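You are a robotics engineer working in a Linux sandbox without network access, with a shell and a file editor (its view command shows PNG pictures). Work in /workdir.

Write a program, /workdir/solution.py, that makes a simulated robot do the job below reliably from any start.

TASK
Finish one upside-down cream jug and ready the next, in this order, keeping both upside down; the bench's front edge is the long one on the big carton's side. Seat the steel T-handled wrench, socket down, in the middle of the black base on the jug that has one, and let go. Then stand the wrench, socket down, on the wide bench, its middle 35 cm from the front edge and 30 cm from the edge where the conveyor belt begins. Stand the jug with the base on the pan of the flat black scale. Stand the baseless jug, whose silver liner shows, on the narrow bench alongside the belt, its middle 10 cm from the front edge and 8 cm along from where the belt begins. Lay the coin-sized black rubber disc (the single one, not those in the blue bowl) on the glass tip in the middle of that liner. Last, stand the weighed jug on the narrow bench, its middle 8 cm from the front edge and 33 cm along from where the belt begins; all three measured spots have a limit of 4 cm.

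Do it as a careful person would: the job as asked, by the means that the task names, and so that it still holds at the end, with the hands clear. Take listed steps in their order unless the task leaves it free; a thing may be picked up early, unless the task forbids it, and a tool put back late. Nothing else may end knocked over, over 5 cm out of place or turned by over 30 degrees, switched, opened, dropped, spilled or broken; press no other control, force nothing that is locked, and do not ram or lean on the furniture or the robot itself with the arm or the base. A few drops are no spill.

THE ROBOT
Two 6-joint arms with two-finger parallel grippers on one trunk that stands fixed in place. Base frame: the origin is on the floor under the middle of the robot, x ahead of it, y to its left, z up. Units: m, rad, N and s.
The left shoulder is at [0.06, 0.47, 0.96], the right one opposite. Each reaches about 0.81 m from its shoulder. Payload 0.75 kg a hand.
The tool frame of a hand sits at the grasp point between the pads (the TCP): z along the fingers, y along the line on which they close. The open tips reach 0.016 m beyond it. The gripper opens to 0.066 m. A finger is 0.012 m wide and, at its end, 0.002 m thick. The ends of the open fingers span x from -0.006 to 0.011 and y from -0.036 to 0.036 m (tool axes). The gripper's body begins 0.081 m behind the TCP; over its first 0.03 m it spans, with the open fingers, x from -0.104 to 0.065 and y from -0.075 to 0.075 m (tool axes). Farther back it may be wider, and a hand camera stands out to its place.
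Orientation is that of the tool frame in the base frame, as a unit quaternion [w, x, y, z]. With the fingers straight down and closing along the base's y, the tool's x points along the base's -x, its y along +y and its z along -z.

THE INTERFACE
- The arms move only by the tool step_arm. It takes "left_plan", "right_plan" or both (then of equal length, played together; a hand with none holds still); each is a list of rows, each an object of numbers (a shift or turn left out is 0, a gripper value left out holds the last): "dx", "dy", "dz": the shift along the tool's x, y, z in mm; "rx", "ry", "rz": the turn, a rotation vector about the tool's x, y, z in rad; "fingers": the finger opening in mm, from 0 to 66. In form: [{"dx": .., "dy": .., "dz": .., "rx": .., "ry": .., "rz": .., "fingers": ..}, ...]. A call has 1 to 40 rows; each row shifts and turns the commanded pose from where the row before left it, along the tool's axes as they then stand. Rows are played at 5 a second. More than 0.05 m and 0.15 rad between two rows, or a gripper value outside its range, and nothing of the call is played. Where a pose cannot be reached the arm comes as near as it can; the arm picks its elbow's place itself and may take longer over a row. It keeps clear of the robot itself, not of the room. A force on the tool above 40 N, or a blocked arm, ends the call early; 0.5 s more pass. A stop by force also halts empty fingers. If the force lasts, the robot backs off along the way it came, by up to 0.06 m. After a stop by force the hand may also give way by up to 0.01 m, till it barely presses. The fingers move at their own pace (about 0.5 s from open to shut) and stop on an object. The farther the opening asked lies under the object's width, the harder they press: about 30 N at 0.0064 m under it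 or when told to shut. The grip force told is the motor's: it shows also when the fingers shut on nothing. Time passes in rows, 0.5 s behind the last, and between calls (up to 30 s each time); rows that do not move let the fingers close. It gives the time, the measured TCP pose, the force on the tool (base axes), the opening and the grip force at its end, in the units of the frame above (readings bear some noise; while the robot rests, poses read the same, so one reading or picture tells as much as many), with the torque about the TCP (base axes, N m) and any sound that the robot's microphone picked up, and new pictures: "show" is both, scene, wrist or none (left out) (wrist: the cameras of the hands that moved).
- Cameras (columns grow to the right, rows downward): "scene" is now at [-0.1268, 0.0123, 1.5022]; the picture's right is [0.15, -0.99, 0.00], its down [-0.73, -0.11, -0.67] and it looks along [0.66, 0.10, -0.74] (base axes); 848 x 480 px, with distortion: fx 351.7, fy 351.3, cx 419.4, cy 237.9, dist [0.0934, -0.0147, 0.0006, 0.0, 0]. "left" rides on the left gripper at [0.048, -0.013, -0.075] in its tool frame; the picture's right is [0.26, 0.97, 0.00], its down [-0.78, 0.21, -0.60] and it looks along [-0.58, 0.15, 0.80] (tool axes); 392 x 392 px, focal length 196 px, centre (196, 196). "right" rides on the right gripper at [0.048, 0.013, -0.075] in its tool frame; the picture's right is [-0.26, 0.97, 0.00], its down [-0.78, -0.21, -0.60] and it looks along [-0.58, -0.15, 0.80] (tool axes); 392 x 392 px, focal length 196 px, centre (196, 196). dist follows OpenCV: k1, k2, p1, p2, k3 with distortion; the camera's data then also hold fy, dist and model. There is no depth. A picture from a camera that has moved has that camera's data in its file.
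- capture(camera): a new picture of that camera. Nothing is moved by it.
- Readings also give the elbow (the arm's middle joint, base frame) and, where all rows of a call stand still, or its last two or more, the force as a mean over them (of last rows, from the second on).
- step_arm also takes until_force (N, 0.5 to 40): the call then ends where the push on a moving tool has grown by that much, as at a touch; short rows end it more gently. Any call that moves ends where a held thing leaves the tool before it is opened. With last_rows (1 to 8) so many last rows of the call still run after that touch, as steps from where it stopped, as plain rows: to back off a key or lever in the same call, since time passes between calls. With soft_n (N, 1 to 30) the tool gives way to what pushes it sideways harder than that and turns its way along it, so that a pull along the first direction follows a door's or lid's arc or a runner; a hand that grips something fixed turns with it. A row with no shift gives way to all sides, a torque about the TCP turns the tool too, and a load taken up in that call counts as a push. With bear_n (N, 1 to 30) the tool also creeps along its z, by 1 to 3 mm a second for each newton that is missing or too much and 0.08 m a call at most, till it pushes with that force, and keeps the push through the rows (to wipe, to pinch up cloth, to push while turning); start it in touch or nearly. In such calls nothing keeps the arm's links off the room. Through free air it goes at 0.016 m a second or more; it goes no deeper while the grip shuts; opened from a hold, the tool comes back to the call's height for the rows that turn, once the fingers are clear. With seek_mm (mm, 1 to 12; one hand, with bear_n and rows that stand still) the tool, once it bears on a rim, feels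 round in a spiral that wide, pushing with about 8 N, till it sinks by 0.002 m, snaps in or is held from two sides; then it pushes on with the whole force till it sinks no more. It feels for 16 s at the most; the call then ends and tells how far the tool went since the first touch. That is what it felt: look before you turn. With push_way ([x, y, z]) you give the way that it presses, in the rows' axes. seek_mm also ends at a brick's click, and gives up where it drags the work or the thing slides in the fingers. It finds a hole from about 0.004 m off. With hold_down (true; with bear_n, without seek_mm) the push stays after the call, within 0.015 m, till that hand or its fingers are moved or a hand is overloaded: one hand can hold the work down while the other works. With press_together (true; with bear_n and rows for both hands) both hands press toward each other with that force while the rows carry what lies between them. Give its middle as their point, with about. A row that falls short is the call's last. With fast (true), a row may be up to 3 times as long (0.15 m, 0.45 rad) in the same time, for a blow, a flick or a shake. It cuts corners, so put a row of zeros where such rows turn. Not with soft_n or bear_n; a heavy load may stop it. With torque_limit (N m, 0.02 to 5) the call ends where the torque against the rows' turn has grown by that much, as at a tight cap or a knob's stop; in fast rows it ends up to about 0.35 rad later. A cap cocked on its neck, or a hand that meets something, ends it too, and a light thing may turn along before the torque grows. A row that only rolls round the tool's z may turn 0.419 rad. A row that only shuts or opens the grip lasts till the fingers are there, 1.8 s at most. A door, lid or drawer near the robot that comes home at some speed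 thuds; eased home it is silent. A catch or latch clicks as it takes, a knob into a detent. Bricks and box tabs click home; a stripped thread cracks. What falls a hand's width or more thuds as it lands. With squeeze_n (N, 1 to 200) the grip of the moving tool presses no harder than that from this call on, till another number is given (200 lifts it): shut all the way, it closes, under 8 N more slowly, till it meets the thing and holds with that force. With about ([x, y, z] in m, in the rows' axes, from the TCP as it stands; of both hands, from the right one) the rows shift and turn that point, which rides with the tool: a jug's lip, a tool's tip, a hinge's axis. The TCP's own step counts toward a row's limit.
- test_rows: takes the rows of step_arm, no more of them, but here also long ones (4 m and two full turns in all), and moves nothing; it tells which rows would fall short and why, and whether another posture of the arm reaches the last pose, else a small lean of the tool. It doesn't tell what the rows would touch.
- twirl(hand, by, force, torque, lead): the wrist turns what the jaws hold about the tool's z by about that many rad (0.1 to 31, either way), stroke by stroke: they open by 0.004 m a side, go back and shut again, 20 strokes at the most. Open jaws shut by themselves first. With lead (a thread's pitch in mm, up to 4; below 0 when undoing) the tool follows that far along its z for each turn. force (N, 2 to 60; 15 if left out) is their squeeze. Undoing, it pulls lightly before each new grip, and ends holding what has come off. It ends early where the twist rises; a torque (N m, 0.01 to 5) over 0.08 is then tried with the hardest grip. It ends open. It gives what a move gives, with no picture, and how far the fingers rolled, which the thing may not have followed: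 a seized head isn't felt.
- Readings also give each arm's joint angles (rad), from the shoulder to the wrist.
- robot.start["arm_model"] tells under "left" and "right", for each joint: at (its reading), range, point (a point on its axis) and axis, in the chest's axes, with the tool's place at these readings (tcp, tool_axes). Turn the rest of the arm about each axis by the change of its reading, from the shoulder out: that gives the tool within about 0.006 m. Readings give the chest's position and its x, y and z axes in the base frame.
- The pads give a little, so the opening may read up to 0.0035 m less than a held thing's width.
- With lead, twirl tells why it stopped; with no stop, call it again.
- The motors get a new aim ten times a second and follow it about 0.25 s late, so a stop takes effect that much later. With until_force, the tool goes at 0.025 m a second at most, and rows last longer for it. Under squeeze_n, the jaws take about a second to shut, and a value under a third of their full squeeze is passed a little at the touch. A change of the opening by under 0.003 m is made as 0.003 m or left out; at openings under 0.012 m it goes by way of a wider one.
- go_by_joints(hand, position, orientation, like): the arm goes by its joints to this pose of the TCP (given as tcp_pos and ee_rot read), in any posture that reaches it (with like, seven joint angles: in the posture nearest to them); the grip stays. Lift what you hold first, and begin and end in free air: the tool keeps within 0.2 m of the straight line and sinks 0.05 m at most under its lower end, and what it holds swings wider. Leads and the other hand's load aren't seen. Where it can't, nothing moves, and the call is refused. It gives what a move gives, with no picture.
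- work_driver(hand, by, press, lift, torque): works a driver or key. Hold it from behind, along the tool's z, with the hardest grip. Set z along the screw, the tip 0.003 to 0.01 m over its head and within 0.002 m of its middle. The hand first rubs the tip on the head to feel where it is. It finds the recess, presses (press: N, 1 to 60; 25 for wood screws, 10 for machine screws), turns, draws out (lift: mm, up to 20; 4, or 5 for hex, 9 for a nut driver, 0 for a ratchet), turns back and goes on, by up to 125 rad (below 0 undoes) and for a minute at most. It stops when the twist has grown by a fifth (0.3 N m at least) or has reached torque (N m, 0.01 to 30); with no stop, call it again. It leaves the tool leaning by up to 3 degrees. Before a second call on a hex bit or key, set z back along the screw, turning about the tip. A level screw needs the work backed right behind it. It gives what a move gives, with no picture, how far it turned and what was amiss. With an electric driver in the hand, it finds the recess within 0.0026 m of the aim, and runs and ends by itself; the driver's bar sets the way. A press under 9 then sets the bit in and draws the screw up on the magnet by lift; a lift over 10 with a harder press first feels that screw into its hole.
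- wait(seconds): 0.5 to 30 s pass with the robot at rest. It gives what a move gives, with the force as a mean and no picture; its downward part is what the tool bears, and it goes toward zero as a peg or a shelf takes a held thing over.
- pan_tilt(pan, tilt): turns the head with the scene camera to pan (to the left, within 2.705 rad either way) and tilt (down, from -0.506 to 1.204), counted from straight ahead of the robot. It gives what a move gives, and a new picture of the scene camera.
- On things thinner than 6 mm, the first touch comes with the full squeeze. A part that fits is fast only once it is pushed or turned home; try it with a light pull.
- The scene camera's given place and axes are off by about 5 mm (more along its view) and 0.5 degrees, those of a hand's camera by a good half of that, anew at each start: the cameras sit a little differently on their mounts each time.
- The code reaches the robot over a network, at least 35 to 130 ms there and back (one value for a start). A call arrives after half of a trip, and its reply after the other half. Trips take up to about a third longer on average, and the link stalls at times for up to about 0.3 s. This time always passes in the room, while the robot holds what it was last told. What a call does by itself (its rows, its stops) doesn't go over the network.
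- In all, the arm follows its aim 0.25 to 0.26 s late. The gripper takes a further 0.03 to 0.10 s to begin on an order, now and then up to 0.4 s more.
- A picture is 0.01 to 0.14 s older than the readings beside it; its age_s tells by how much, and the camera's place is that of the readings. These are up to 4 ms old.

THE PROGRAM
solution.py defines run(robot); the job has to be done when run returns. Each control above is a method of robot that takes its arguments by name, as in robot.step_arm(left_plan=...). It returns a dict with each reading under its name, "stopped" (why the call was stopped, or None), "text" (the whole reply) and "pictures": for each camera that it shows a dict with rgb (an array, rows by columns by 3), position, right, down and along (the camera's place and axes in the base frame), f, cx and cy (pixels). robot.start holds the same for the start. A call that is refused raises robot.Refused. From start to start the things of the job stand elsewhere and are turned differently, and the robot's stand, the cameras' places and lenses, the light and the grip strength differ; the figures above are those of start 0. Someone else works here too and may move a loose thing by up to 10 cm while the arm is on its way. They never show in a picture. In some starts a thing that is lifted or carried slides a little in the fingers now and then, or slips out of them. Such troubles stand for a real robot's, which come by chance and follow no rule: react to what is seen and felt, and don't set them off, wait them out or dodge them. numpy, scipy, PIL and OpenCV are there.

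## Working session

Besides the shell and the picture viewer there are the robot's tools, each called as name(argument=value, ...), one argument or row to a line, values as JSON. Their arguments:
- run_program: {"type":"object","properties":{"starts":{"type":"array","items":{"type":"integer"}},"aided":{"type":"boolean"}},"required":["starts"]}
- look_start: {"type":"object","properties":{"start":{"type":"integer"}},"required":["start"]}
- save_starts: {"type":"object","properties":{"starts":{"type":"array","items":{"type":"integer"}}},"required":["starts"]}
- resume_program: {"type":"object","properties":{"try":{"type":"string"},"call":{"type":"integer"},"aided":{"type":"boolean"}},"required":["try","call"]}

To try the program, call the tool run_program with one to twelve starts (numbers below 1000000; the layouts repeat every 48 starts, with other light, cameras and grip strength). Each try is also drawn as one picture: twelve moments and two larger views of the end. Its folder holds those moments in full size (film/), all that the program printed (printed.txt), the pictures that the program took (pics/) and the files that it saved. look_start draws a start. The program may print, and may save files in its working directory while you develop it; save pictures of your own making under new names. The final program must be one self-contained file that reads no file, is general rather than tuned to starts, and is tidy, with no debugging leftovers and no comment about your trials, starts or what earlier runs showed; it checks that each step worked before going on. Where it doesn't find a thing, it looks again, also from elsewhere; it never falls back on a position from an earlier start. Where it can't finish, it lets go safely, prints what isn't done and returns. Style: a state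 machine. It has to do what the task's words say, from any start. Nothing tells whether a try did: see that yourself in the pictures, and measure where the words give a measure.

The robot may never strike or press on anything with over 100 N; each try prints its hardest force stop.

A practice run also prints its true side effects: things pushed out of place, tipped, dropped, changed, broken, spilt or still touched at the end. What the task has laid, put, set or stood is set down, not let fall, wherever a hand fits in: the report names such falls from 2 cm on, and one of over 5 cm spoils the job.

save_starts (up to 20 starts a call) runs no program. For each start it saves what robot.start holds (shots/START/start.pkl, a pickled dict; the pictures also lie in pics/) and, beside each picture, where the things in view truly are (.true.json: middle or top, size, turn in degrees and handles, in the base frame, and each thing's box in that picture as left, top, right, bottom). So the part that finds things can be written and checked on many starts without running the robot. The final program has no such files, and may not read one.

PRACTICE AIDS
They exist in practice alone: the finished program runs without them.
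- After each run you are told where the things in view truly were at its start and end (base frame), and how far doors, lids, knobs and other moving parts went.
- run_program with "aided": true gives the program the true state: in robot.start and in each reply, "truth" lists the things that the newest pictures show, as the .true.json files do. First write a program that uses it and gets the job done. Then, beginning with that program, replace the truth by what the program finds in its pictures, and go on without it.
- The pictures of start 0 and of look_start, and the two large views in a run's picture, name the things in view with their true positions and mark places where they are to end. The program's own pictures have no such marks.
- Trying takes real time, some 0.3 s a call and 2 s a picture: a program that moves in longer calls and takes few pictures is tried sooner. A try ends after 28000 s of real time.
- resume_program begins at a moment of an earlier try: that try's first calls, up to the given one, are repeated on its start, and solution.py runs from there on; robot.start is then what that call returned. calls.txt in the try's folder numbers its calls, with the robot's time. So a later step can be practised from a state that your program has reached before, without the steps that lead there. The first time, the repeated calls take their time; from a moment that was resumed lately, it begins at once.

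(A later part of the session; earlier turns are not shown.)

```bash
cd /workdir; ls runs | tail -20; wc -l src/*.py; cat src/p6*.py
```

```text
019_start0
019_start1
019_start2
019_start4
020_start2
021_start4
022_start4
023_start4
024_start12
024_start2
024_start4
025_start4
026_start12
026_start2
026_start4
026_start6
027_start4
028_start12
028_start2
028_start6
  101 src/p0_head.py
  384 src/p1_shapes.py
  240 src/p2_vision.py
  376 src/p3_arm.py
   66 src/p4_holds.py
  384 src/p5_cell.py
  327 src/p6_job.py
 1878 total


# ---------------------------------------------------------------- the job

SPOTS = {"wrench": (0.35, 0.30), "baseless": (0.10, -0.08), "based": (0.08, -0.33)}
SPOT_LIMIT, HEAD_ERROR = 0.04, 0.008
SPARE_SPOTS = grid([0.07, 0.15, 0.23], np.linspace(-0.33, 0.15, 7))
SEAT_LIMITS = {"wrench": (0.004, 0.003, 0.09), "disc": (0.003, 0.005, 0.2)}    # aside, too high, leaning
MOST_TRIES = 12


class Job(Cell):
    """Each state looks whether its step is done. If so it names the next state, else it acts and looks again."""

    STEPS = {
        "prepare": "getting ready",
        "seat_wrench": "seating the wrench in the base",
        "stand_wrench": "standing the wrench on the wide bench",
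        "weigh_jug": "standing the jug with the base on the scale",
        "stand_baseless": "standing the baseless jug on the narrow bench",
        "lay_disc": "laying the disc on the glass tip",
        "stand_weighed": "standing the weighed jug on the narrow bench",
        "look_over": "making sure that all still stands",
    }

    def __init__(self, robot):
        super().__init__(robot)
        self.weighed = False

    def run(self):
        state, tries = "prepare", dict.fromkeys(self.STEPS, 0)
        while state in self.STEPS and tries[state] < MOST_TRIES:
            tries[state] += 1
            try:
                if any(arm.load for arm in self.arms.values()):
                    raise Trouble("a hand is not free")
                state = getattr(self, state)()
                if not tries.get(state):
                    self.tried_holds.clear()
            except Trouble as trouble:
                print(f"Trouble while {self.STEPS[state]}: {trouble}.")
                self.let_go()
        if state == "done":
            print("The job is done.")
        else:
            self.give_up()
            print("Not done: " + "; ".join(list(self.STEPS.values())[list(self.STEPS).index(state):]) + ".")

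    # ---- the states

    def prepare(self):
        for arm in self.arms.values():
            if not arm.mount:
                arm.reset()
                self.calibrate(arm)
                self.park(but=self.arms["right"] if arm.hand == "left" else None)
        return "seat_wrench"

    def seat_wrench(self):
        if self.is_seated("wrench"):
            return "stand_wrench"
        self.survey("based", "wrench")
        jug, wrench = self.things["based"], self.things["wrench"]
        seats = [jug @ upright(BasedJug.SEAT * UP, np.pi / 4 + k * np.pi / 2) for k in range(4)]
        goals = [(seat, 0.3 * abs(wrap(seat.yaw() - wrench.yaw())) + self.onward_strain(seat)) for seat in seats]
        arm, seat = self.fetch("wrench", goals, 0.03)
        self.persist(self.insert, arm, jug.inverse() @ seat)
        return "seat_wrench"

    def stand_wrench(self):
        if self.on_jug("wrench") and "wrench" not in self.riding:
            self.inspect("wrench", afresh=True)
        self.survey("wrench")
        if self.stands_on("wrench", self.spot_of("wrench")):
            return "weigh_jug"
        self.move_to("wrench", self.spot_of("wrench"), 0.028)
        return "stand_wrench"

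    def weigh_jug(self):
        if not self.weighed:
            self.survey("based", "scale")
            self.weighed = self.stands_on("based", self.pan())
        if self.weighed:
            return "stand_baseless"
        self.move_to("based", self.pan(), 0.04, [self.spot_of("baseless").p])
        return "weigh_jug"

    def stand_baseless(self):
        self.survey("baseless")
        if self.stands_on("baseless", self.spot_of("baseless")):
            return "lay_disc"
        later = self.spot_of("based").p
        self.move_to("baseless", self.spot_of("baseless"), 0.022, [later, later + 0.07 * LEFT])
        return "stand_baseless"

    def lay_disc(self):
        if self.is_seated("disc"):
            return "stand_weighed"
        self.survey("baseless", "disc")
        jug = self.things["baseless"]
        goals = [(upright(jug.put(BaselessJug.SEAT * UP), yaw), 0.2 * abs(yaw)) for yaw in np.arange(-12, 12) * np.pi / 12]
        arm, seat = self.fetch("disc", goals, 0.03)
        self.persist(self.lay, arm, jug.inverse() @ seat)
        return "lay_disc"

    def stand_weighed(self):
        self.survey("based")
        if self.stands_on("based", self.spot_of("based")):
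            return "look_over"
        self.move_to("based", self.spot_of("based"), 0.02)
        return "stand_weighed"

    def look_over(self):
        self.survey(*SPOTS)
        for name, state in zip(SPOTS, ("stand_wrench", "stand_baseless", "stand_weighed")):
            if not self.stands_on(name, self.spot_of(name), slack=HEAD_ERROR):
                return state
        return "done"

    # ---- where things belong

    def spot_of(self, name):
        return self.bench @ upright((*SPOTS[name], 0.0))

    def middle_of(self, name, place):
        """The point of a thing that belongs over the place: on the pan, that is the jug's axis."""
        return SHAPES[name].middle if place.p[2] < BENCH_HEIGHT + 0.005 else np.zeros(3)

    def stands_on(self, name, place, slack=0.0):
        miss = self.things[name].put(self.middle_of(name, place)) - place.p
        return length(miss[:2]) < SPOT_LIMIT - HEAD_ERROR - length(SHAPES[name].middle) + slack and abs(miss[2]) < 0.05

    def goals(self, name, start, place, later=()):
        """The poses that put a thing on a place, with their costs in turning, crowding and blocking later places."""
        shape, goals = SHAPES[name], []
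        is_jug = isinstance(shape, Jug)
        for by in np.linspace(-1.8, 1.8, 19) if is_jug else np.arange(-12, 12) * np.pi / 12:
            goal = upright(place.p, start.yaw() + by) @ upright(-self.middle_of(name, place))
            way = [upright(start.p + (goal.p - start.p) * s, start.yaw() + by * s) for s in (0.25, 0.5, 0.75)] * is_jug
            room = min(self.clearance(pose.put(shape.skin()) + 0.045 * UP, name) for pose in [*way, goal])
            blocking = sum(max(0.13 - length((goal.put(0.13 * AHEAD) - point)[:2]), 0) for point in later)
            if room > 0.002:
                goals.append((goal, (0.6 if is_jug else 0.1) * abs(by) + 150 * max(0.025 - room, 0) + 20 * blocking))
        return goals

    def spare_goals(self, name, start):
        """The poses on free bench at which a thing may be left for a while, with their costs."""
        goals = []
        for inward, along in SPARE_SPOTS:
            place = self.bench @ upright((inward, along, 0.0))
            room = self.clearance(place.p + np.outer([0.2], UP), name)
            free = self.clearance(place.put(SHAPES[name].skin()) + 0.005 * UP, name) > 0.012
            if free and ("scale" in self.things or inward < 0.1) and length(place.p - start.p) > 0.05:
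                goals += [(goal, cost + 60 * max(0.12 - room, 0) + 4 * abs(along))
                          for goal, cost in self.goals(name, start, place)]
        return goals

    def onward_strain(self, seat):
        """How hard it would be for the left hand to take the wrench from this seat."""
        return min(6.0, *(self.arms["left"].strain(seat @ hold.tool) + hold.cost for hold in HOLDS["wrench"]))

    # ---- moving them

    def fetch(self, name, goals, height):
        """Takes and lifts a thing so that it can go to one of the goals; gives the arm and that goal."""
        choice = self.choose(name, goals)
        chosen = choice or self.choose(name, self.spare_goals(name, self.things[name]))
        if not chosen:
            raise Trouble(f"no hand can take the {name} where it has to go")
        arm, hold, goal = chosen
        self.take(arm, name, hold)
        self.lift(arm, height)
        if not choice:
            self.carry(arm, goal)
            raise Trouble(f"the {name} had to be set down elsewhere for a better hold")
        return arm, goal

    def move_to(self, name, place, height, later=()):
        self.persist(self.carry, *self.fetch(name, self.goals(name, self.things[name], place, later), height))

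    def persist(self, action, arm, target):
        """Tries an action with a load again while that is still held, after a new look at the things."""
        for _ in range(2):
            try:
                return action(arm, target)
            except Trouble as trouble:
                if not arm.holds():
                    raise
                print(f"Trouble with the {arm.load.name}: {trouble}.")
                with suppress(Overload):
                    arm.rise(0.02)
                if action != self.carry:
                    self.survey(JUG_OF[arm.load.name])
        return action(arm, target)

    def compare(self, arm, seat, extent=0.004):
        """Measures the load and its jug in one picture; gives the seat's pose, and the load's in the seat's frame."""
        view = arm.look()
        self.check_load(arm, view)
        seat = self.measure(arm, JUG_OF[arm.load.name], extent, view) @ seat
        return seat, seat.inverse() @ arm.tool() @ arm.load.pose

    def steer(self, arm, seat, height, speed=0.04):
        """Moves the load to a height over its seat, which is given in the jug's frame."""
        jug = self.things[JUG_OF[arm.load.name]].shifted(arm.offset)
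        arm.move(self.holding(arm, jug @ seat @ upright(height * UP)), speed=speed)

    def hover(self, arm, seat, lip):
        """Steers the load by the camera till it hangs true over its seat's lip; gives the way from there to the seat."""
        self.steer(arm, seat, lip + 0.007)
        for _ in range(10):
            place, miss = self.compare(arm, seat)
            way = place.R @ -miss.p
            if length(way[:2]) > 0.005 or not 0.002 < miss.p[2] - lip < 0.014 or length(turn_of(miss.R)) > 0.035:
                self.steer(arm, seat, lip + 0.007)
            elif length(way[:2]) > 0.001:
                arm.inch(way * [1, 1, 0])
            else:
                return way
        raise Trouble(f"the {arm.load.name} does not come to rest over its seat")

    def offer(self, arm, seat, lip, attempt):
        """Lowers the load into its seat, a little beside the last attempt; gives its pose in the seat's frame."""
        if attempt:
            arm.rise(0.01)
        aim = seat @ upright(0.0007 * np.sqrt(attempt) * heading(2.4 * attempt))
        arm.inch(self.hover(arm, aim, lip) + 0.002 * UP, lip - 0.001)
        return self.compare(arm, seat)[1]

    def insert(self, arm, seat):
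        """Steers the held wrench into the base and lets it go."""
        over = self.holding(arm, self.things["based"].shifted(arm.offset) @ seat @ upright(0.045 * UP))
        self.travel(arm, over.shifted(over.R @ [-0.012, 0.05 * SIDE[arm.hand], 0.0]), then=over)
        self.compare(arm, seat, 0.04)
        self.steer(arm, seat, 0.03, speed=0.06)
        for attempt in range(8):
            miss = self.offer(arm, seat, BasedJug.LIP, attempt)
            if miss.p[2] + Wrench.OUTER * length(miss.tilt()) < BasedJug.LIP - 0.003:
                arm.touch_down(0.004, 0.012)
                return self.release(arm)
        raise Trouble("the wrench does not go into the base")

    def lay(self, arm, seat):
        """Steers the held disc onto the glass tip and lets it go."""
        jug = self.things["baseless"].shifted(arm.offset)
        tool = self.holding(arm, jug @ seat)
        self.travel(arm, self.vantage(arm, tool, jug.put(Jug.top * UP), 0.25), then=tool)
        self.compare(arm, seat, 0.04)
        self.steer(arm, seat, 0.045, speed=0.08)
        self.compare(arm, seat, 0.012)
        self.steer(arm, seat, 0.025)
        for attempt in range(6):
            miss = self.offer(arm, seat, BaselessJug.LIP, attempt)
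            if arm.load.is_clear and length(miss.p[:2]) < 0.0025 and miss.p[2] < 0.0045 and length(miss.tilt()) < 0.12:
                break
        self.release(arm)

    def inspect(self, name, afresh):
        """Looks how a thing lies on its jug, from where the hand is or afresh; gives its pose in the seat's frame."""
        under, height = JUG_OF[name], SHAPES[JUG_OF[name]].SEAT * UP
        self.riding.pop(name, None)
        if afresh:
            self.survey(under)
        point = self.things[under].put(height)
        arm = min(self.arms.values(), key=lambda arm: length((arm.shoulder if afresh else arm.tool().p) - point))
        if afresh:
            above = fingers_down(point, bearing(point - arm.shoulder), 0.2)
            self.travel(arm, self.vantage(arm, above, point + arm.offset, 0.18 if name == "disc" else 0.21))
        with suppress(Trouble):
            view = arm.look()
            jug = self.measure(arm, under, 0.04 if afresh else 0.012, view)
            seat = upright(jug.put(height), self.things[name].yaw())
            seen = find_resting(view, SHAPES[name], seat)
            if seen.share > 0.6 and seen.count > 35:
                self.riding[name], self.things[name] = jug.inverse() @ seen.pose, seen.pose.shifted(-arm.offset)
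                return seat.inverse() @ seen.pose
        return None

    def is_seated(self, name):
        for afresh in (False, True):
            miss = self.on_jug(name) and self.inspect(name, afresh)
            if miss and np.all(np.array([length(miss.p[:2]), miss.p[2], length(miss.tilt())]) < SEAT_LIMITS[name]):
                self.riding[name] = upright(self.riding[name].p - miss.p[2] * UP, self.riding[name].yaw())
                return True
        return False

    def let_go(self):
        """Sets down what a hand still holds on free bench, and frees the hands."""
        self.riding.clear()
        for arm in self.arms.values():
            for goal in self.refuges(arm) if arm.holds() else ():
                if arm.holds():
                    with suppress(Trouble):
                        self.carry(arm, goal)
            with suppress(Trouble):
                if arm.load and not arm.holds():
                    self.unload(arm)
                if not arm.load and arm.tool().p[2] < HIGH:
                    arm.grip(max(arm.width(), 0.04))
                    arm.move(backed(arm.tool(), 0.05), speed=0.06)
                    arm.reset()

    def refuges(self, arm):
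        """The best poses at which this hand can leave its load."""
        name, origin = arm.load.name, arm.load.origin.shifted(-arm.offset)
        now = (arm.tool() @ arm.load.pose).shifted(-arm.offset)
        goals = self.spare_goals(name, now)
        if name == "wrench":
            goals += self.goals(name, now, self.spot_of(name))
        if origin.p[2] < BENCH_HEIGHT + 0.05:
            goals.append((upright(origin.p, origin.yaw()), -5.0))
        costs = [(cost + self.placing_cost(arm, self.holding(arm, goal.shifted(arm.offset)), name), goal)
                 for goal, cost in goals]
        return leading([(-cost, goal) for cost, goal in costs if cost < np.inf], 3)

    def give_up(self):
        """Lowers what could not be put aside where it is, and takes the hands away."""
        for arm in self.arms.values():
            if arm.holds():
                with suppress(Trouble):
                    self.set_down(arm, 0.4)
        with suppress(Trouble):
            self.park()


def run(robot):
    Job(robot).run()
```

```bash
cd /workdir; cat src/p5*.py
```

```text
# ---------------------------------------------------------------- looking and handling

SHAPES = {"based": BasedJug(), "baseless": BaselessJug(), "stack": Stack(), "wrench": Wrench(), "disc": Disc(),
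          "scale": Scale()}
JUG_OF = {"wrench": "based", "disc": "baseless"}
BENCH_HEIGHT = 0.72
GAZES = [(0.0, 0.8), (0.25, 0.7), (-0.25, 0.9)]
LOOKOUTS = [("right", 0.22, -0.3), ("right", 0.2, -0.12), ("right", 0.2, -0.48), ("left", 0.25, 0.1), ("left", 0.3, 0.32)]
# For the left hand: x, y, z, yaw and lean of poses that put the fingers before various backgrounds.
BACKDROPS = [(0.38, 0.3, 1.16, -0.5, 0.2), (0.38, 0.5, 1.2, 0.0, 1.05), (0.28, 0.52, 1.15, 0.0, 0.1),
             (0.4, 0.35, 1.16, 0.5, 0.2), (0.38, 0.5, 1.2, -0.4, 0.9), (0.42, 0.25, 1.16, -1.0, 0.4)]
HEAD_SPREAD = [0.02, 0.02, 0.015, 0.005, 0.005, 0.1]
HAND_SPREAD = [0.02, 0.02, 0.015, 0.04, 0.04, 0.06]
CLOSE_SPREAD = [0.006, 0.006, 0.004, 0.012, 0.012, 0.01]


class Cell:
    """The robot at the bench: where the things are, and how they are found, taken and set down.

    Poses are kept as the head's camera finds them; each arm adds its own offset."""

    def __init__(self, robot):
        self.link = Link(robot)
        self.arms = {hand: Arm(self.link, hand) for hand in SIDE}
        self.bench = None
        self.things = {}           # the poses of those that no hand holds
        self.riding = {}           # the poses, in its frame, of those that were seen to lie on a jug
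        self.false_leads = []      # names and poses of things that a hand did not find there
        self.tried_holds = []

    def holder(self, name):
        return next((arm for arm in self.arms.values() if arm.load and arm.load.name == name), None)

    def on_jug(self, name):
        return name in self.things and self.things[name].p[2] > BENCH_HEIGHT + 0.1

    def pan(self):
        return self.things["scale"] @ upright(Scale.middle + Scale.top * UP)

    # ---- the head's camera

    def head_views(self):
        """Pictures from one gaze after another, each brought in line with the bench."""
        for pan, tilt in GAZES:
            view = View(self.link.call("pan_tilt", pan=pan, tilt=tilt)["pictures"]["scene"])
            near = self.bench or upright((0.33, 0.0, BENCH_HEIGHT))
            extent = (0.03, 0.03, 0.0) if self.bench else (0.2, 0.32, 0.0)
            seen = find(view, Bench(), near, extent, [0.02, 0.02, 0.0005, 0.002, 0.002, 0.05])
            if seen:
                self.bench = self.bench or upright(seen.pose.p, seen.pose.yaw())
                view.pose = self.bench @ upright(seen.pose.p, seen.pose.yaw()).inverse() @ view.pose
                yield view

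    def unblocked(self, view, name, pose, offset=0.0):
        """The view less the things that may hide the named one at the pose, and less its lookalikes."""
        def distance(key, at):
            return length(at.put(SHAPES[key].top * UP) - view.pose.p)

        others = [(key, at.shifted(offset)) for key, at in self.things.items() if key != name]
        hiding = [(SHAPES[key], at) for key, at in others
                  if at.p[2] + SHAPES[key].top > pose.p[2] + 0.05 and distance(key, at) < distance(name, pose)]
        leads = [at.shifted(offset) for key, at in self.false_leads if key == name]
        lookalikes = [(SHAPES[name], at) for at in leads if sum(length(at.p - other.p) < 0.02 for other in leads) > 1]
        return view.without(*hiding, *lookalikes)

    def spot_in(self, view, name, near, extent, swing):
        """The pose of a thing in the head's picture, slid along the line of sight to the height of near."""
        shape, view = SHAPES[name], self.unblocked(view, name, near)
        seen = find(view, shape, near, (*extent, 0), HEAD_SPREAD, swing, 5 if extent[0] > 0.1 else 2)
        if not seen or seen.share < 0.55:
            return None
        middle, eye = seen.pose.put(shape.top / 2 * UP), view.pose.p
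        middle = eye + (middle - eye) * (near.p[2] + shape.top / 2 - eye[2]) / (middle[2] - eye[2])
        if any(SHAPES[key].gap(at.local(middle)) < -0.025 for key, at in self.things.items() if key != name):
            return None
        return upright(middle - shape.top / 2 * UP, seen.pose.yaw())

    def spot(self, view, name):
        """Looks where the thing was left, and then all over the bench."""
        places = [(self.things[name], (0.03, 0.03), 0.2)] if name in self.things and not self.on_jug(name) else []
        if name == "wrench" and "based" in self.things:
            places.append((self.things["based"].shifted(BasedJug.SEAT * UP), (0.02, 0.02), np.pi))
        if name == "based" and "scale" in self.things:
            places.append((self.pan(), (0.04, 0.04), np.pi))
        places.append((self.bench @ upright((0.24, 0.0, 0.0)), (0.24, 0.48 if name == "disc" else 0.56), np.pi))
        for place in places:
            pose = self.spot_in(view, name, *place)
            if pose:
                self.things[name] = pose
                return True
        return False

    def survey(self, *needed):
        """Finds the tall things and the needed ones anew; what the head misses, the hands look for."""
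        self.park()
        missing = [name for name in SHAPES if (name in needed or SHAPES[name].top > 0.05)
                   and not self.holder(name) and name not in self.riding]
        for view in self.head_views():
            missing = [name for name in missing if not self.spot(view, name)]
            if not set(missing) & set(needed):
                break
        if not self.bench:
            raise Trouble("the bench is not in sight")
        for name in set(missing) & set(needed):
            self.hunt(name)
        for name, pose in self.riding.items():
            self.things[name] = self.things[JUG_OF[name]] @ pose

    # ---- the hands' cameras

    def calibrate(self, arm):
        """Measures the camera's mount against the fingers, which show best in a blend of several pictures."""
        pictures, sightings, side = [arm.picture()], [], SIDE[arm.hand]
        stated = arm.read_pose().inverse() @ camera_of(pictures[0])
        for x, y, z, yaw, lean in BACKDROPS:
            self.travel(arm, fingers_down((x, y * side, z), yaw * side, lean))
            newest = arm.picture()
            sightings += [find_fingers([newest, *others], stated, arm.width())
                          for count in range(3) for others in combinations(pictures, count)]
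            pictures.append(newest)
            best = max(sightings, key=Sighting.merit)
            if best.share > 0.9:
                break
        if best.share < 0.7:
            raise Trouble(f"the {arm.hand} camera does not show the fingers")
        arm.mount = best.pose.inverse() @ stated

    def vantage(self, arm, tool, point, distance):
        """A pose like the tool's from which the point shows above the fingers."""
        toward, options = unit(np.cross(tool.R[:, 2], (point - arm.shoulder) * [1, 1, 0])), []
        for lean, share in grid([0.0, 0.15, 0.3, 0.45], [1.0, 0.85, 0.7]):
            R = turn(lean * toward) @ tool.R
            pose = Pose(point - R @ (arm.mount.p + share * distance * np.array([-0.17, 0.0, 1.0])), R)
            cost = arm.strain(pose) + 4 * lean + 8 * (1 - share)
            if cost < 12 and self.room(arm, arm.solve(pose)) > 0.015:
                options.append((-cost, pose))
        return leading(options, 1)[0] if options else backed(tool, 0.09)

    def hunt(self, name):
        """Looks for a thing from above, from one place after another."""
        for hand, *place in LOOKOUTS:
            arm = self.arms[hand]
            near = (self.bench @ upright((*place, 0.0))).shifted(arm.offset)
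            self.park(but=arm)
            self.travel(arm, self.vantage(arm, fingers_down(near.p, -0.3 * SIDE[hand], 0.15), near.p, 0.46))
            view = self.unblocked(arm.look(), name, near, arm.offset)
            seen = find(view, SHAPES[name], near, (0.15, 0.15, 0), HAND_SPREAD, np.pi, 5)
            if seen and seen.share > 0.55:
                pose = seen.pose if name == "disc" else arm.level(seen.pose)
                self.things[name] = upright((*(pose.p - arm.offset)[:2], BENCH_HEIGHT), pose.yaw())
                return
        self.false_leads.clear()
        raise Trouble(f"the {name} is not to be found")

    def measure(self, arm, name, extent, view=None):
        """The pose of a thing as this hand finds it, up to extent from where it is thought to be.

        What lies on a jug is measured together with that jug."""
        view = self.unblocked(view or arm.look(), name, self.things[name].shifted(arm.offset), arm.offset)
        if arm.load:
            view = view.without((arm.load.shape, arm.tool() @ arm.load.pose))
        if name not in self.riding:
            return self.locate(arm, name, SHAPES[name], extent, view)
        shape = WrenchedJug(self.riding[name]) if name == "wrench" else BaselessJug()
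        pose = self.locate(arm, JUG_OF[name], shape, extent, view) @ self.riding[name]
        self.things[name] = pose.shifted(-arm.offset)
        return pose

    def locate(self, arm, name, shape, extent, view):
        """Finds an upright thing in a hand's picture and corrects that arm's offset; from afar also its skew."""
        near, far = self.things[name].shifted(arm.offset), extent > 0.02
        levelling, spread = far and name != "disc", np.array(HAND_SPREAD if far else CLOSE_SPREAD)
        if not isinstance(shape, Jug):
            spread[3:] = np.maximum(spread[3:], [0.04, 0.04, 0.05])
        extents = (extent, extent, 0.018 if levelling else min(extent, 0.01))
        seen = find(view, shape, near, extents, spread, 0.12 * far, 3 if far else 2, 0.07 * levelling)
        if not seen:
            self.false_leads += [(name, self.things[name])] * (far and name == "disc")
            raise Trouble(f"the {name} is not where it was")
        pose = arm.level(seen.pose) if levelling else seen.pose.turned(-seen.pose.tilt(), seen.pose.put(shape.top * UP))
        arm.offset = pose.p - self.things[name].p
        self.things[name] = upright(self.things[name].p, pose.yaw())
        return pose

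    def check_load(self, arm, view=None):
        """Makes sure that the hand still holds its load, and measures how that sits in the fingers."""
        if not arm.holds():
            raise Trouble(f"the {arm.load.name} has slipped from the fingers")
        shape = arm.load.shape
        seen = find_held(view or arm.look(), shape, arm.tool(), arm.tool() @ arm.load.pose)
        is_clear = seen.share > max(0.55, shape.least_share) and seen.count >= 15
        arm.load = arm.load._replace(pose=arm.tool().inverse() @ seen.pose if is_clear else arm.load.pose, is_clear=is_clear)

    # ---- getting about

    def clearance(self, points, but=None):
        rooms = [SHAPES[name].room(pose.local(points)).min() for name, pose in self.things.items() if name != but]
        return min([*rooms, points[:, 2].min() - BENCH_HEIGHT + 0.01])

    def room(self, arm, q):
        """The least distance of the arm, its fingers and its load from the things and the bench."""
        tool = arm.tool(q)
        points = [arm.body(q), tool.put(grid([0.004], [-0.04, 0.0, 0.04], [0.016, -0.03]))]
        if arm.load:
            points.append((tool @ arm.load.pose).put(arm.load.shape.skin()))
        return self.clearance(np.vstack(points) - arm.offset)

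    def raised(self, arm, q, height, least):
        """Joint angles with the tool lifted to a height, and drawn in by least or as far as the reach needs."""
        tool = arm.tool(q)
        inward = unit((arm.shoulder - tool.p) * [1, 1, 0])
        for d in np.arange(least, 0.26, 0.02) if height > tool.p[2] else ():
            high = arm.solve(tool.shifted((height - tool.p[2]) * UP + d * inward), q)
            if margin(high) > 0.06 and arm.stretch(high) < (max(0.54, arm.stretch(q) - 0.005) if arm.load else 0.57):
                return high
        return q

    def routes(self, arm, start, end):
        """Lists of joint angles that lead from start to end, the lowest first, each with the room that it may lack."""
        if arm.is_laden() and arm.reach(start) > 0.62 and end[1] > start[1]:
            yield [start, np.r_[end[0], start[1:]], end], 0.018    # so far out, the shoulder can hardly lift a load
        low = max(arm.tool(q).p[2] for q in (start, end)) + 0.03
        heights = [(0, 0), (0, low), (low, low), (0, HIGH), (HIGH, 0), (HIGH, HIGH), (HIGH + 0.08, HIGH + 0.08)]
        for (out, home), inward in product(heights, (0.0, 0.06, 0.12)):
            yield [start, self.raised(arm, start, out, inward), self.raised(arm, end, home, inward), end], 0.0

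    def travel(self, arm, goal, then=None):
        """Goes to a pose in free air, over the things if they are in the way, in a posture that suits the next."""
        start, end, routes = arm.joints(), arm.solve(goal, arm.solve(then or goal)), []
        if margin(end) < 0.01:
            raise Trouble(f"the {arm.hand} arm cannot reach {np.round(goal.p, 2)}")
        for stops, allowed in self.routes(arm, start, end):
            path = [start] + [q for a, b in zip(stops, stops[1:]) if a is not b
                              for q in arm.swung(a, b, 0.16 if arm.load else 0.25)]
            rooms, places = np.array([self.room(arm, q) for q in path]), np.array([arm.tool(q).p for q in path])
            from_ends = [rooms[k] - 0.004 + 0.15 * length(places - places[k]) for k in (0, -1)]
            routes.append(((np.minimum(np.minimum(*from_ends), 0.035) - rooms).max(), len(routes), path[1:]))
            if routes[-1][0] <= allowed:
                break
        lack, _, path = min(routes)
        if lack > 0.02:
            raise Trouble(f"the {arm.hand} arm has no free way")
        arm.swing(path, fingers=WIDE_OPEN if not arm.load and rooms[0] > 0.01 else None)

    def park(self, but=None):
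        for arm in self.arms.values():
            rest = fingers_down((0.28, 0.52 * SIDE[arm.hand], 1.15), 0.0, 0.1)
            if arm.load:
                rest = Pose(rest.p, turn(wrap(-bearing(-arm.tool().R[:, 0])) * UP) @ arm.tool().R)
            if arm is not but and length(arm.tool().p - rest.p) > 0.04:
                self.travel(arm, rest)

    # ---- taking and setting down

    def choose(self, name, goals):
        """The arm, hold and goal that suit best, or None. The goals come as (pose, cost)."""
        pose, options = self.things[name], []
        for arm in self.arms.values():
            tried = [hold.tool for *who, hold in self.tried_holds if who == [arm, name]]
            for hold in HOLDS[name]:
                tool = pose.shifted(arm.offset) @ hold.tool
                cost = hold.cost + arm.strain(tool)
                if cost < 14:
                    cost += 0.3 * arm.strain(backed(tool, 0.07)) + 0.3 * arm.strain(tool.shifted(0.04 * UP))
                if cost < 14:
                    cost += 0.5 * min(sum(length(turn_of(other.R.T @ hold.tool.R)) < 0.3 for other in tried), 3)
                    options.append((cost + self.crowding(arm, tool, name), arm, hold))
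        best, choice = 28.0, None
        for cost, arm, hold in sorted(options, key=lambda option: option[0]):
            for goal, extra in goals:
                if cost + extra < best:
                    total = cost + extra + self.placing_cost(arm, goal.shifted(arm.offset) @ hold.tool, name, best - cost - extra)
                    if total < best:
                        best, choice = total, (arm, hold, goal)
        return choice

    def placing_cost(self, arm, tool, name, enough=np.inf):
        cost = arm.strain(tool) + 0.3 * arm.strain(tool.shifted(0.04 * UP))
        return cost + 0.3 * arm.strain(backed(tool, 0.06)) + self.crowding(arm, tool, name) if cost < enough else cost

    def crowding(self, arm, tool, name):
        room = self.clearance(arm.body(arm.solve(tool)) - arm.offset, name)
        return np.inf if room < 0.006 else 100 * max(0.035 - room, 0)

    def take(self, arm, name, hold):
        shape, pose = SHAPES[name], self.things[name].shifted(arm.offset)
        self.tried_holds.append((arm, name, hold))
        self.park(but=arm)
        distance = 0.27 if isinstance(shape, Jug) else 0.22
        self.travel(arm, self.vantage(arm, pose @ hold.tool, pose.put(shape.top * UP), distance))
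        pose = self.measure(arm, name, 0.04)
        self.travel(arm, backed(pose @ hold.tool, 0.06), then=pose @ hold.tool)
        pose = self.measure(arm, name, 0.012)
        arm.move(backed(pose @ hold.tool, 0.04), fingers=hold.opening)
        if name == "disc":
            pose = self.straddle_disc(arm, hold)
        else:
            arm.settle(backed(pose @ hold.tool, 0.04), 0.003)
            arm.move(backed(pose @ hold.tool, 0.008), speed=0.05)
            arm.settle(pose @ hold.tool, 0.002)
            arm.relax()
        held = arm.tool().inverse() @ pose
        width = arm.grip(0.0, hold.force)
        if not hold.widths[0] <= width <= hold.widths[1]:
            raise Trouble(f"the fingers did not shut on the {name} as they should")
        held = held.shifted((hold.tool.inverse().p - held.p) * LEFT + (name == "disc") * 0.0012 * held.R[:, 2])
        arm.load = Load(name, shape.gripped(width, held.R[1]), hold, held, pose, width, arm.sag.copy())
        self.things.pop(name)
        self.riding.pop(name, None)

    def straddle_disc(self, arm, hold):
        """Stands the open fingers' tips beside the disc, on what it lies on; gives the disc's pose."""
        pose = self.measure(arm, "disc", 0.008)
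        for _ in range(4):
            arm.move((pose @ hold.tool).shifted(0.012 * UP), speed=0.04)
            arm.move((pose @ hold.tool).shifted(0.005 * UP), speed=0.03)
            arm.send([arm.aim.shifted(-0.007 * UP)])
            arm.relax()
            pose = self.measure(arm, "disc", 0.006)
            back, aside, _ = (pose @ hold.tool).local(arm.tool().p)
            if -0.003 < back < 0.002 and abs(aside) < 0.0025:
                break
        return pose

    def holding(self, arm, pose):
        """The tool's pose that puts the load at the given one."""
        return pose @ arm.load.pose.inverse()

    def lift(self, arm, height):
        origin = arm.load.origin
        arm.rise(height)
        self.check_load(arm)
        lack = origin.p[2] + height - (arm.tool() @ arm.load.pose).p[2]
        if isinstance(arm.load.shape, Jug):
            arm.move(self.holding(arm, upright(origin.p + height * UP, origin.yaw())), speed=0.05)
        elif lack > 0.006:
            arm.rise(lack)

    def carry(self, arm, goal):
        """Takes the load to its goal and sets it down: a jug low over the bench, the others over what is in the way."""
        goal = goal.shifted(arm.offset)
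        if isinstance(arm.load.shape, Jug):
            self.glide(arm, goal, max(goal.p[2], arm.load.origin.p[2]) + 0.02)
        else:
            self.travel(arm, self.holding(arm, goal.shifted(0.04 * UP)), then=self.holding(arm, goal))
        for height in (0.02, 0.012):
            self.check_load(arm)
            arm.move(self.holding(arm, goal.shifted(height * UP)), speed=0.04)
        self.set_down(arm, 0.04)

    def glide(self, arm, goal, height):
        """Carries the load upright and in a straight line, at the given level of its foot."""
        start = arm.tool() @ arm.load.pose
        yaw, by = start.yaw(), wrap(goal.yaw() - start.yaw())
        way = [upright((*(start.p + (goal.p - start.p) * s)[:2], height), yaw + by * s) for s in np.linspace(0, 1, 6)[1:]]
        arm.move(*[self.holding(arm, pose) for pose in way], speed=0.08)

    def set_down(self, arm, most):
        if not arm.touch_down(0.008 if isinstance(arm.load.shape, Jug) else 0.005, most):
            raise Trouble(f"nothing is under the {arm.load.name}")
        self.release(arm)

    def unload(self, arm):
        """Notes the load as standing on what is under it: its jug, the scale or the bench."""
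        name, pose = arm.load.name, (arm.tool() @ arm.load.pose).shifted(-arm.offset)
        foot = np.r_[pose.p[:2], BENCH_HEIGHT]
        if name in JUG_OF and length((foot - self.things[JUG_OF[name]].p)[:2]) < Jug.RIM:
            foot[2] += SHAPES[JUG_OF[name]].SEAT
        elif "scale" in self.things and SHAPES["scale"].room(self.things["scale"].local(foot)) < 0:
            foot[2] += Scale.top
        self.things[name] = upright(foot, pose.yaw())
        arm.load, arm.sag = None, arm.load.sag

    def release(self, arm):
        """Opens the fingers and draws them back the way they came."""
        tool, opening = arm.tool(), arm.load.hold.opening
        self.unload(arm)
        arm.relax()
        arm.grip(opening)
        arm.move(backed(tool, 0.02), speed=0.04)
        with suppress(Trouble):
            arm.move(backed(tool, 0.06))
```

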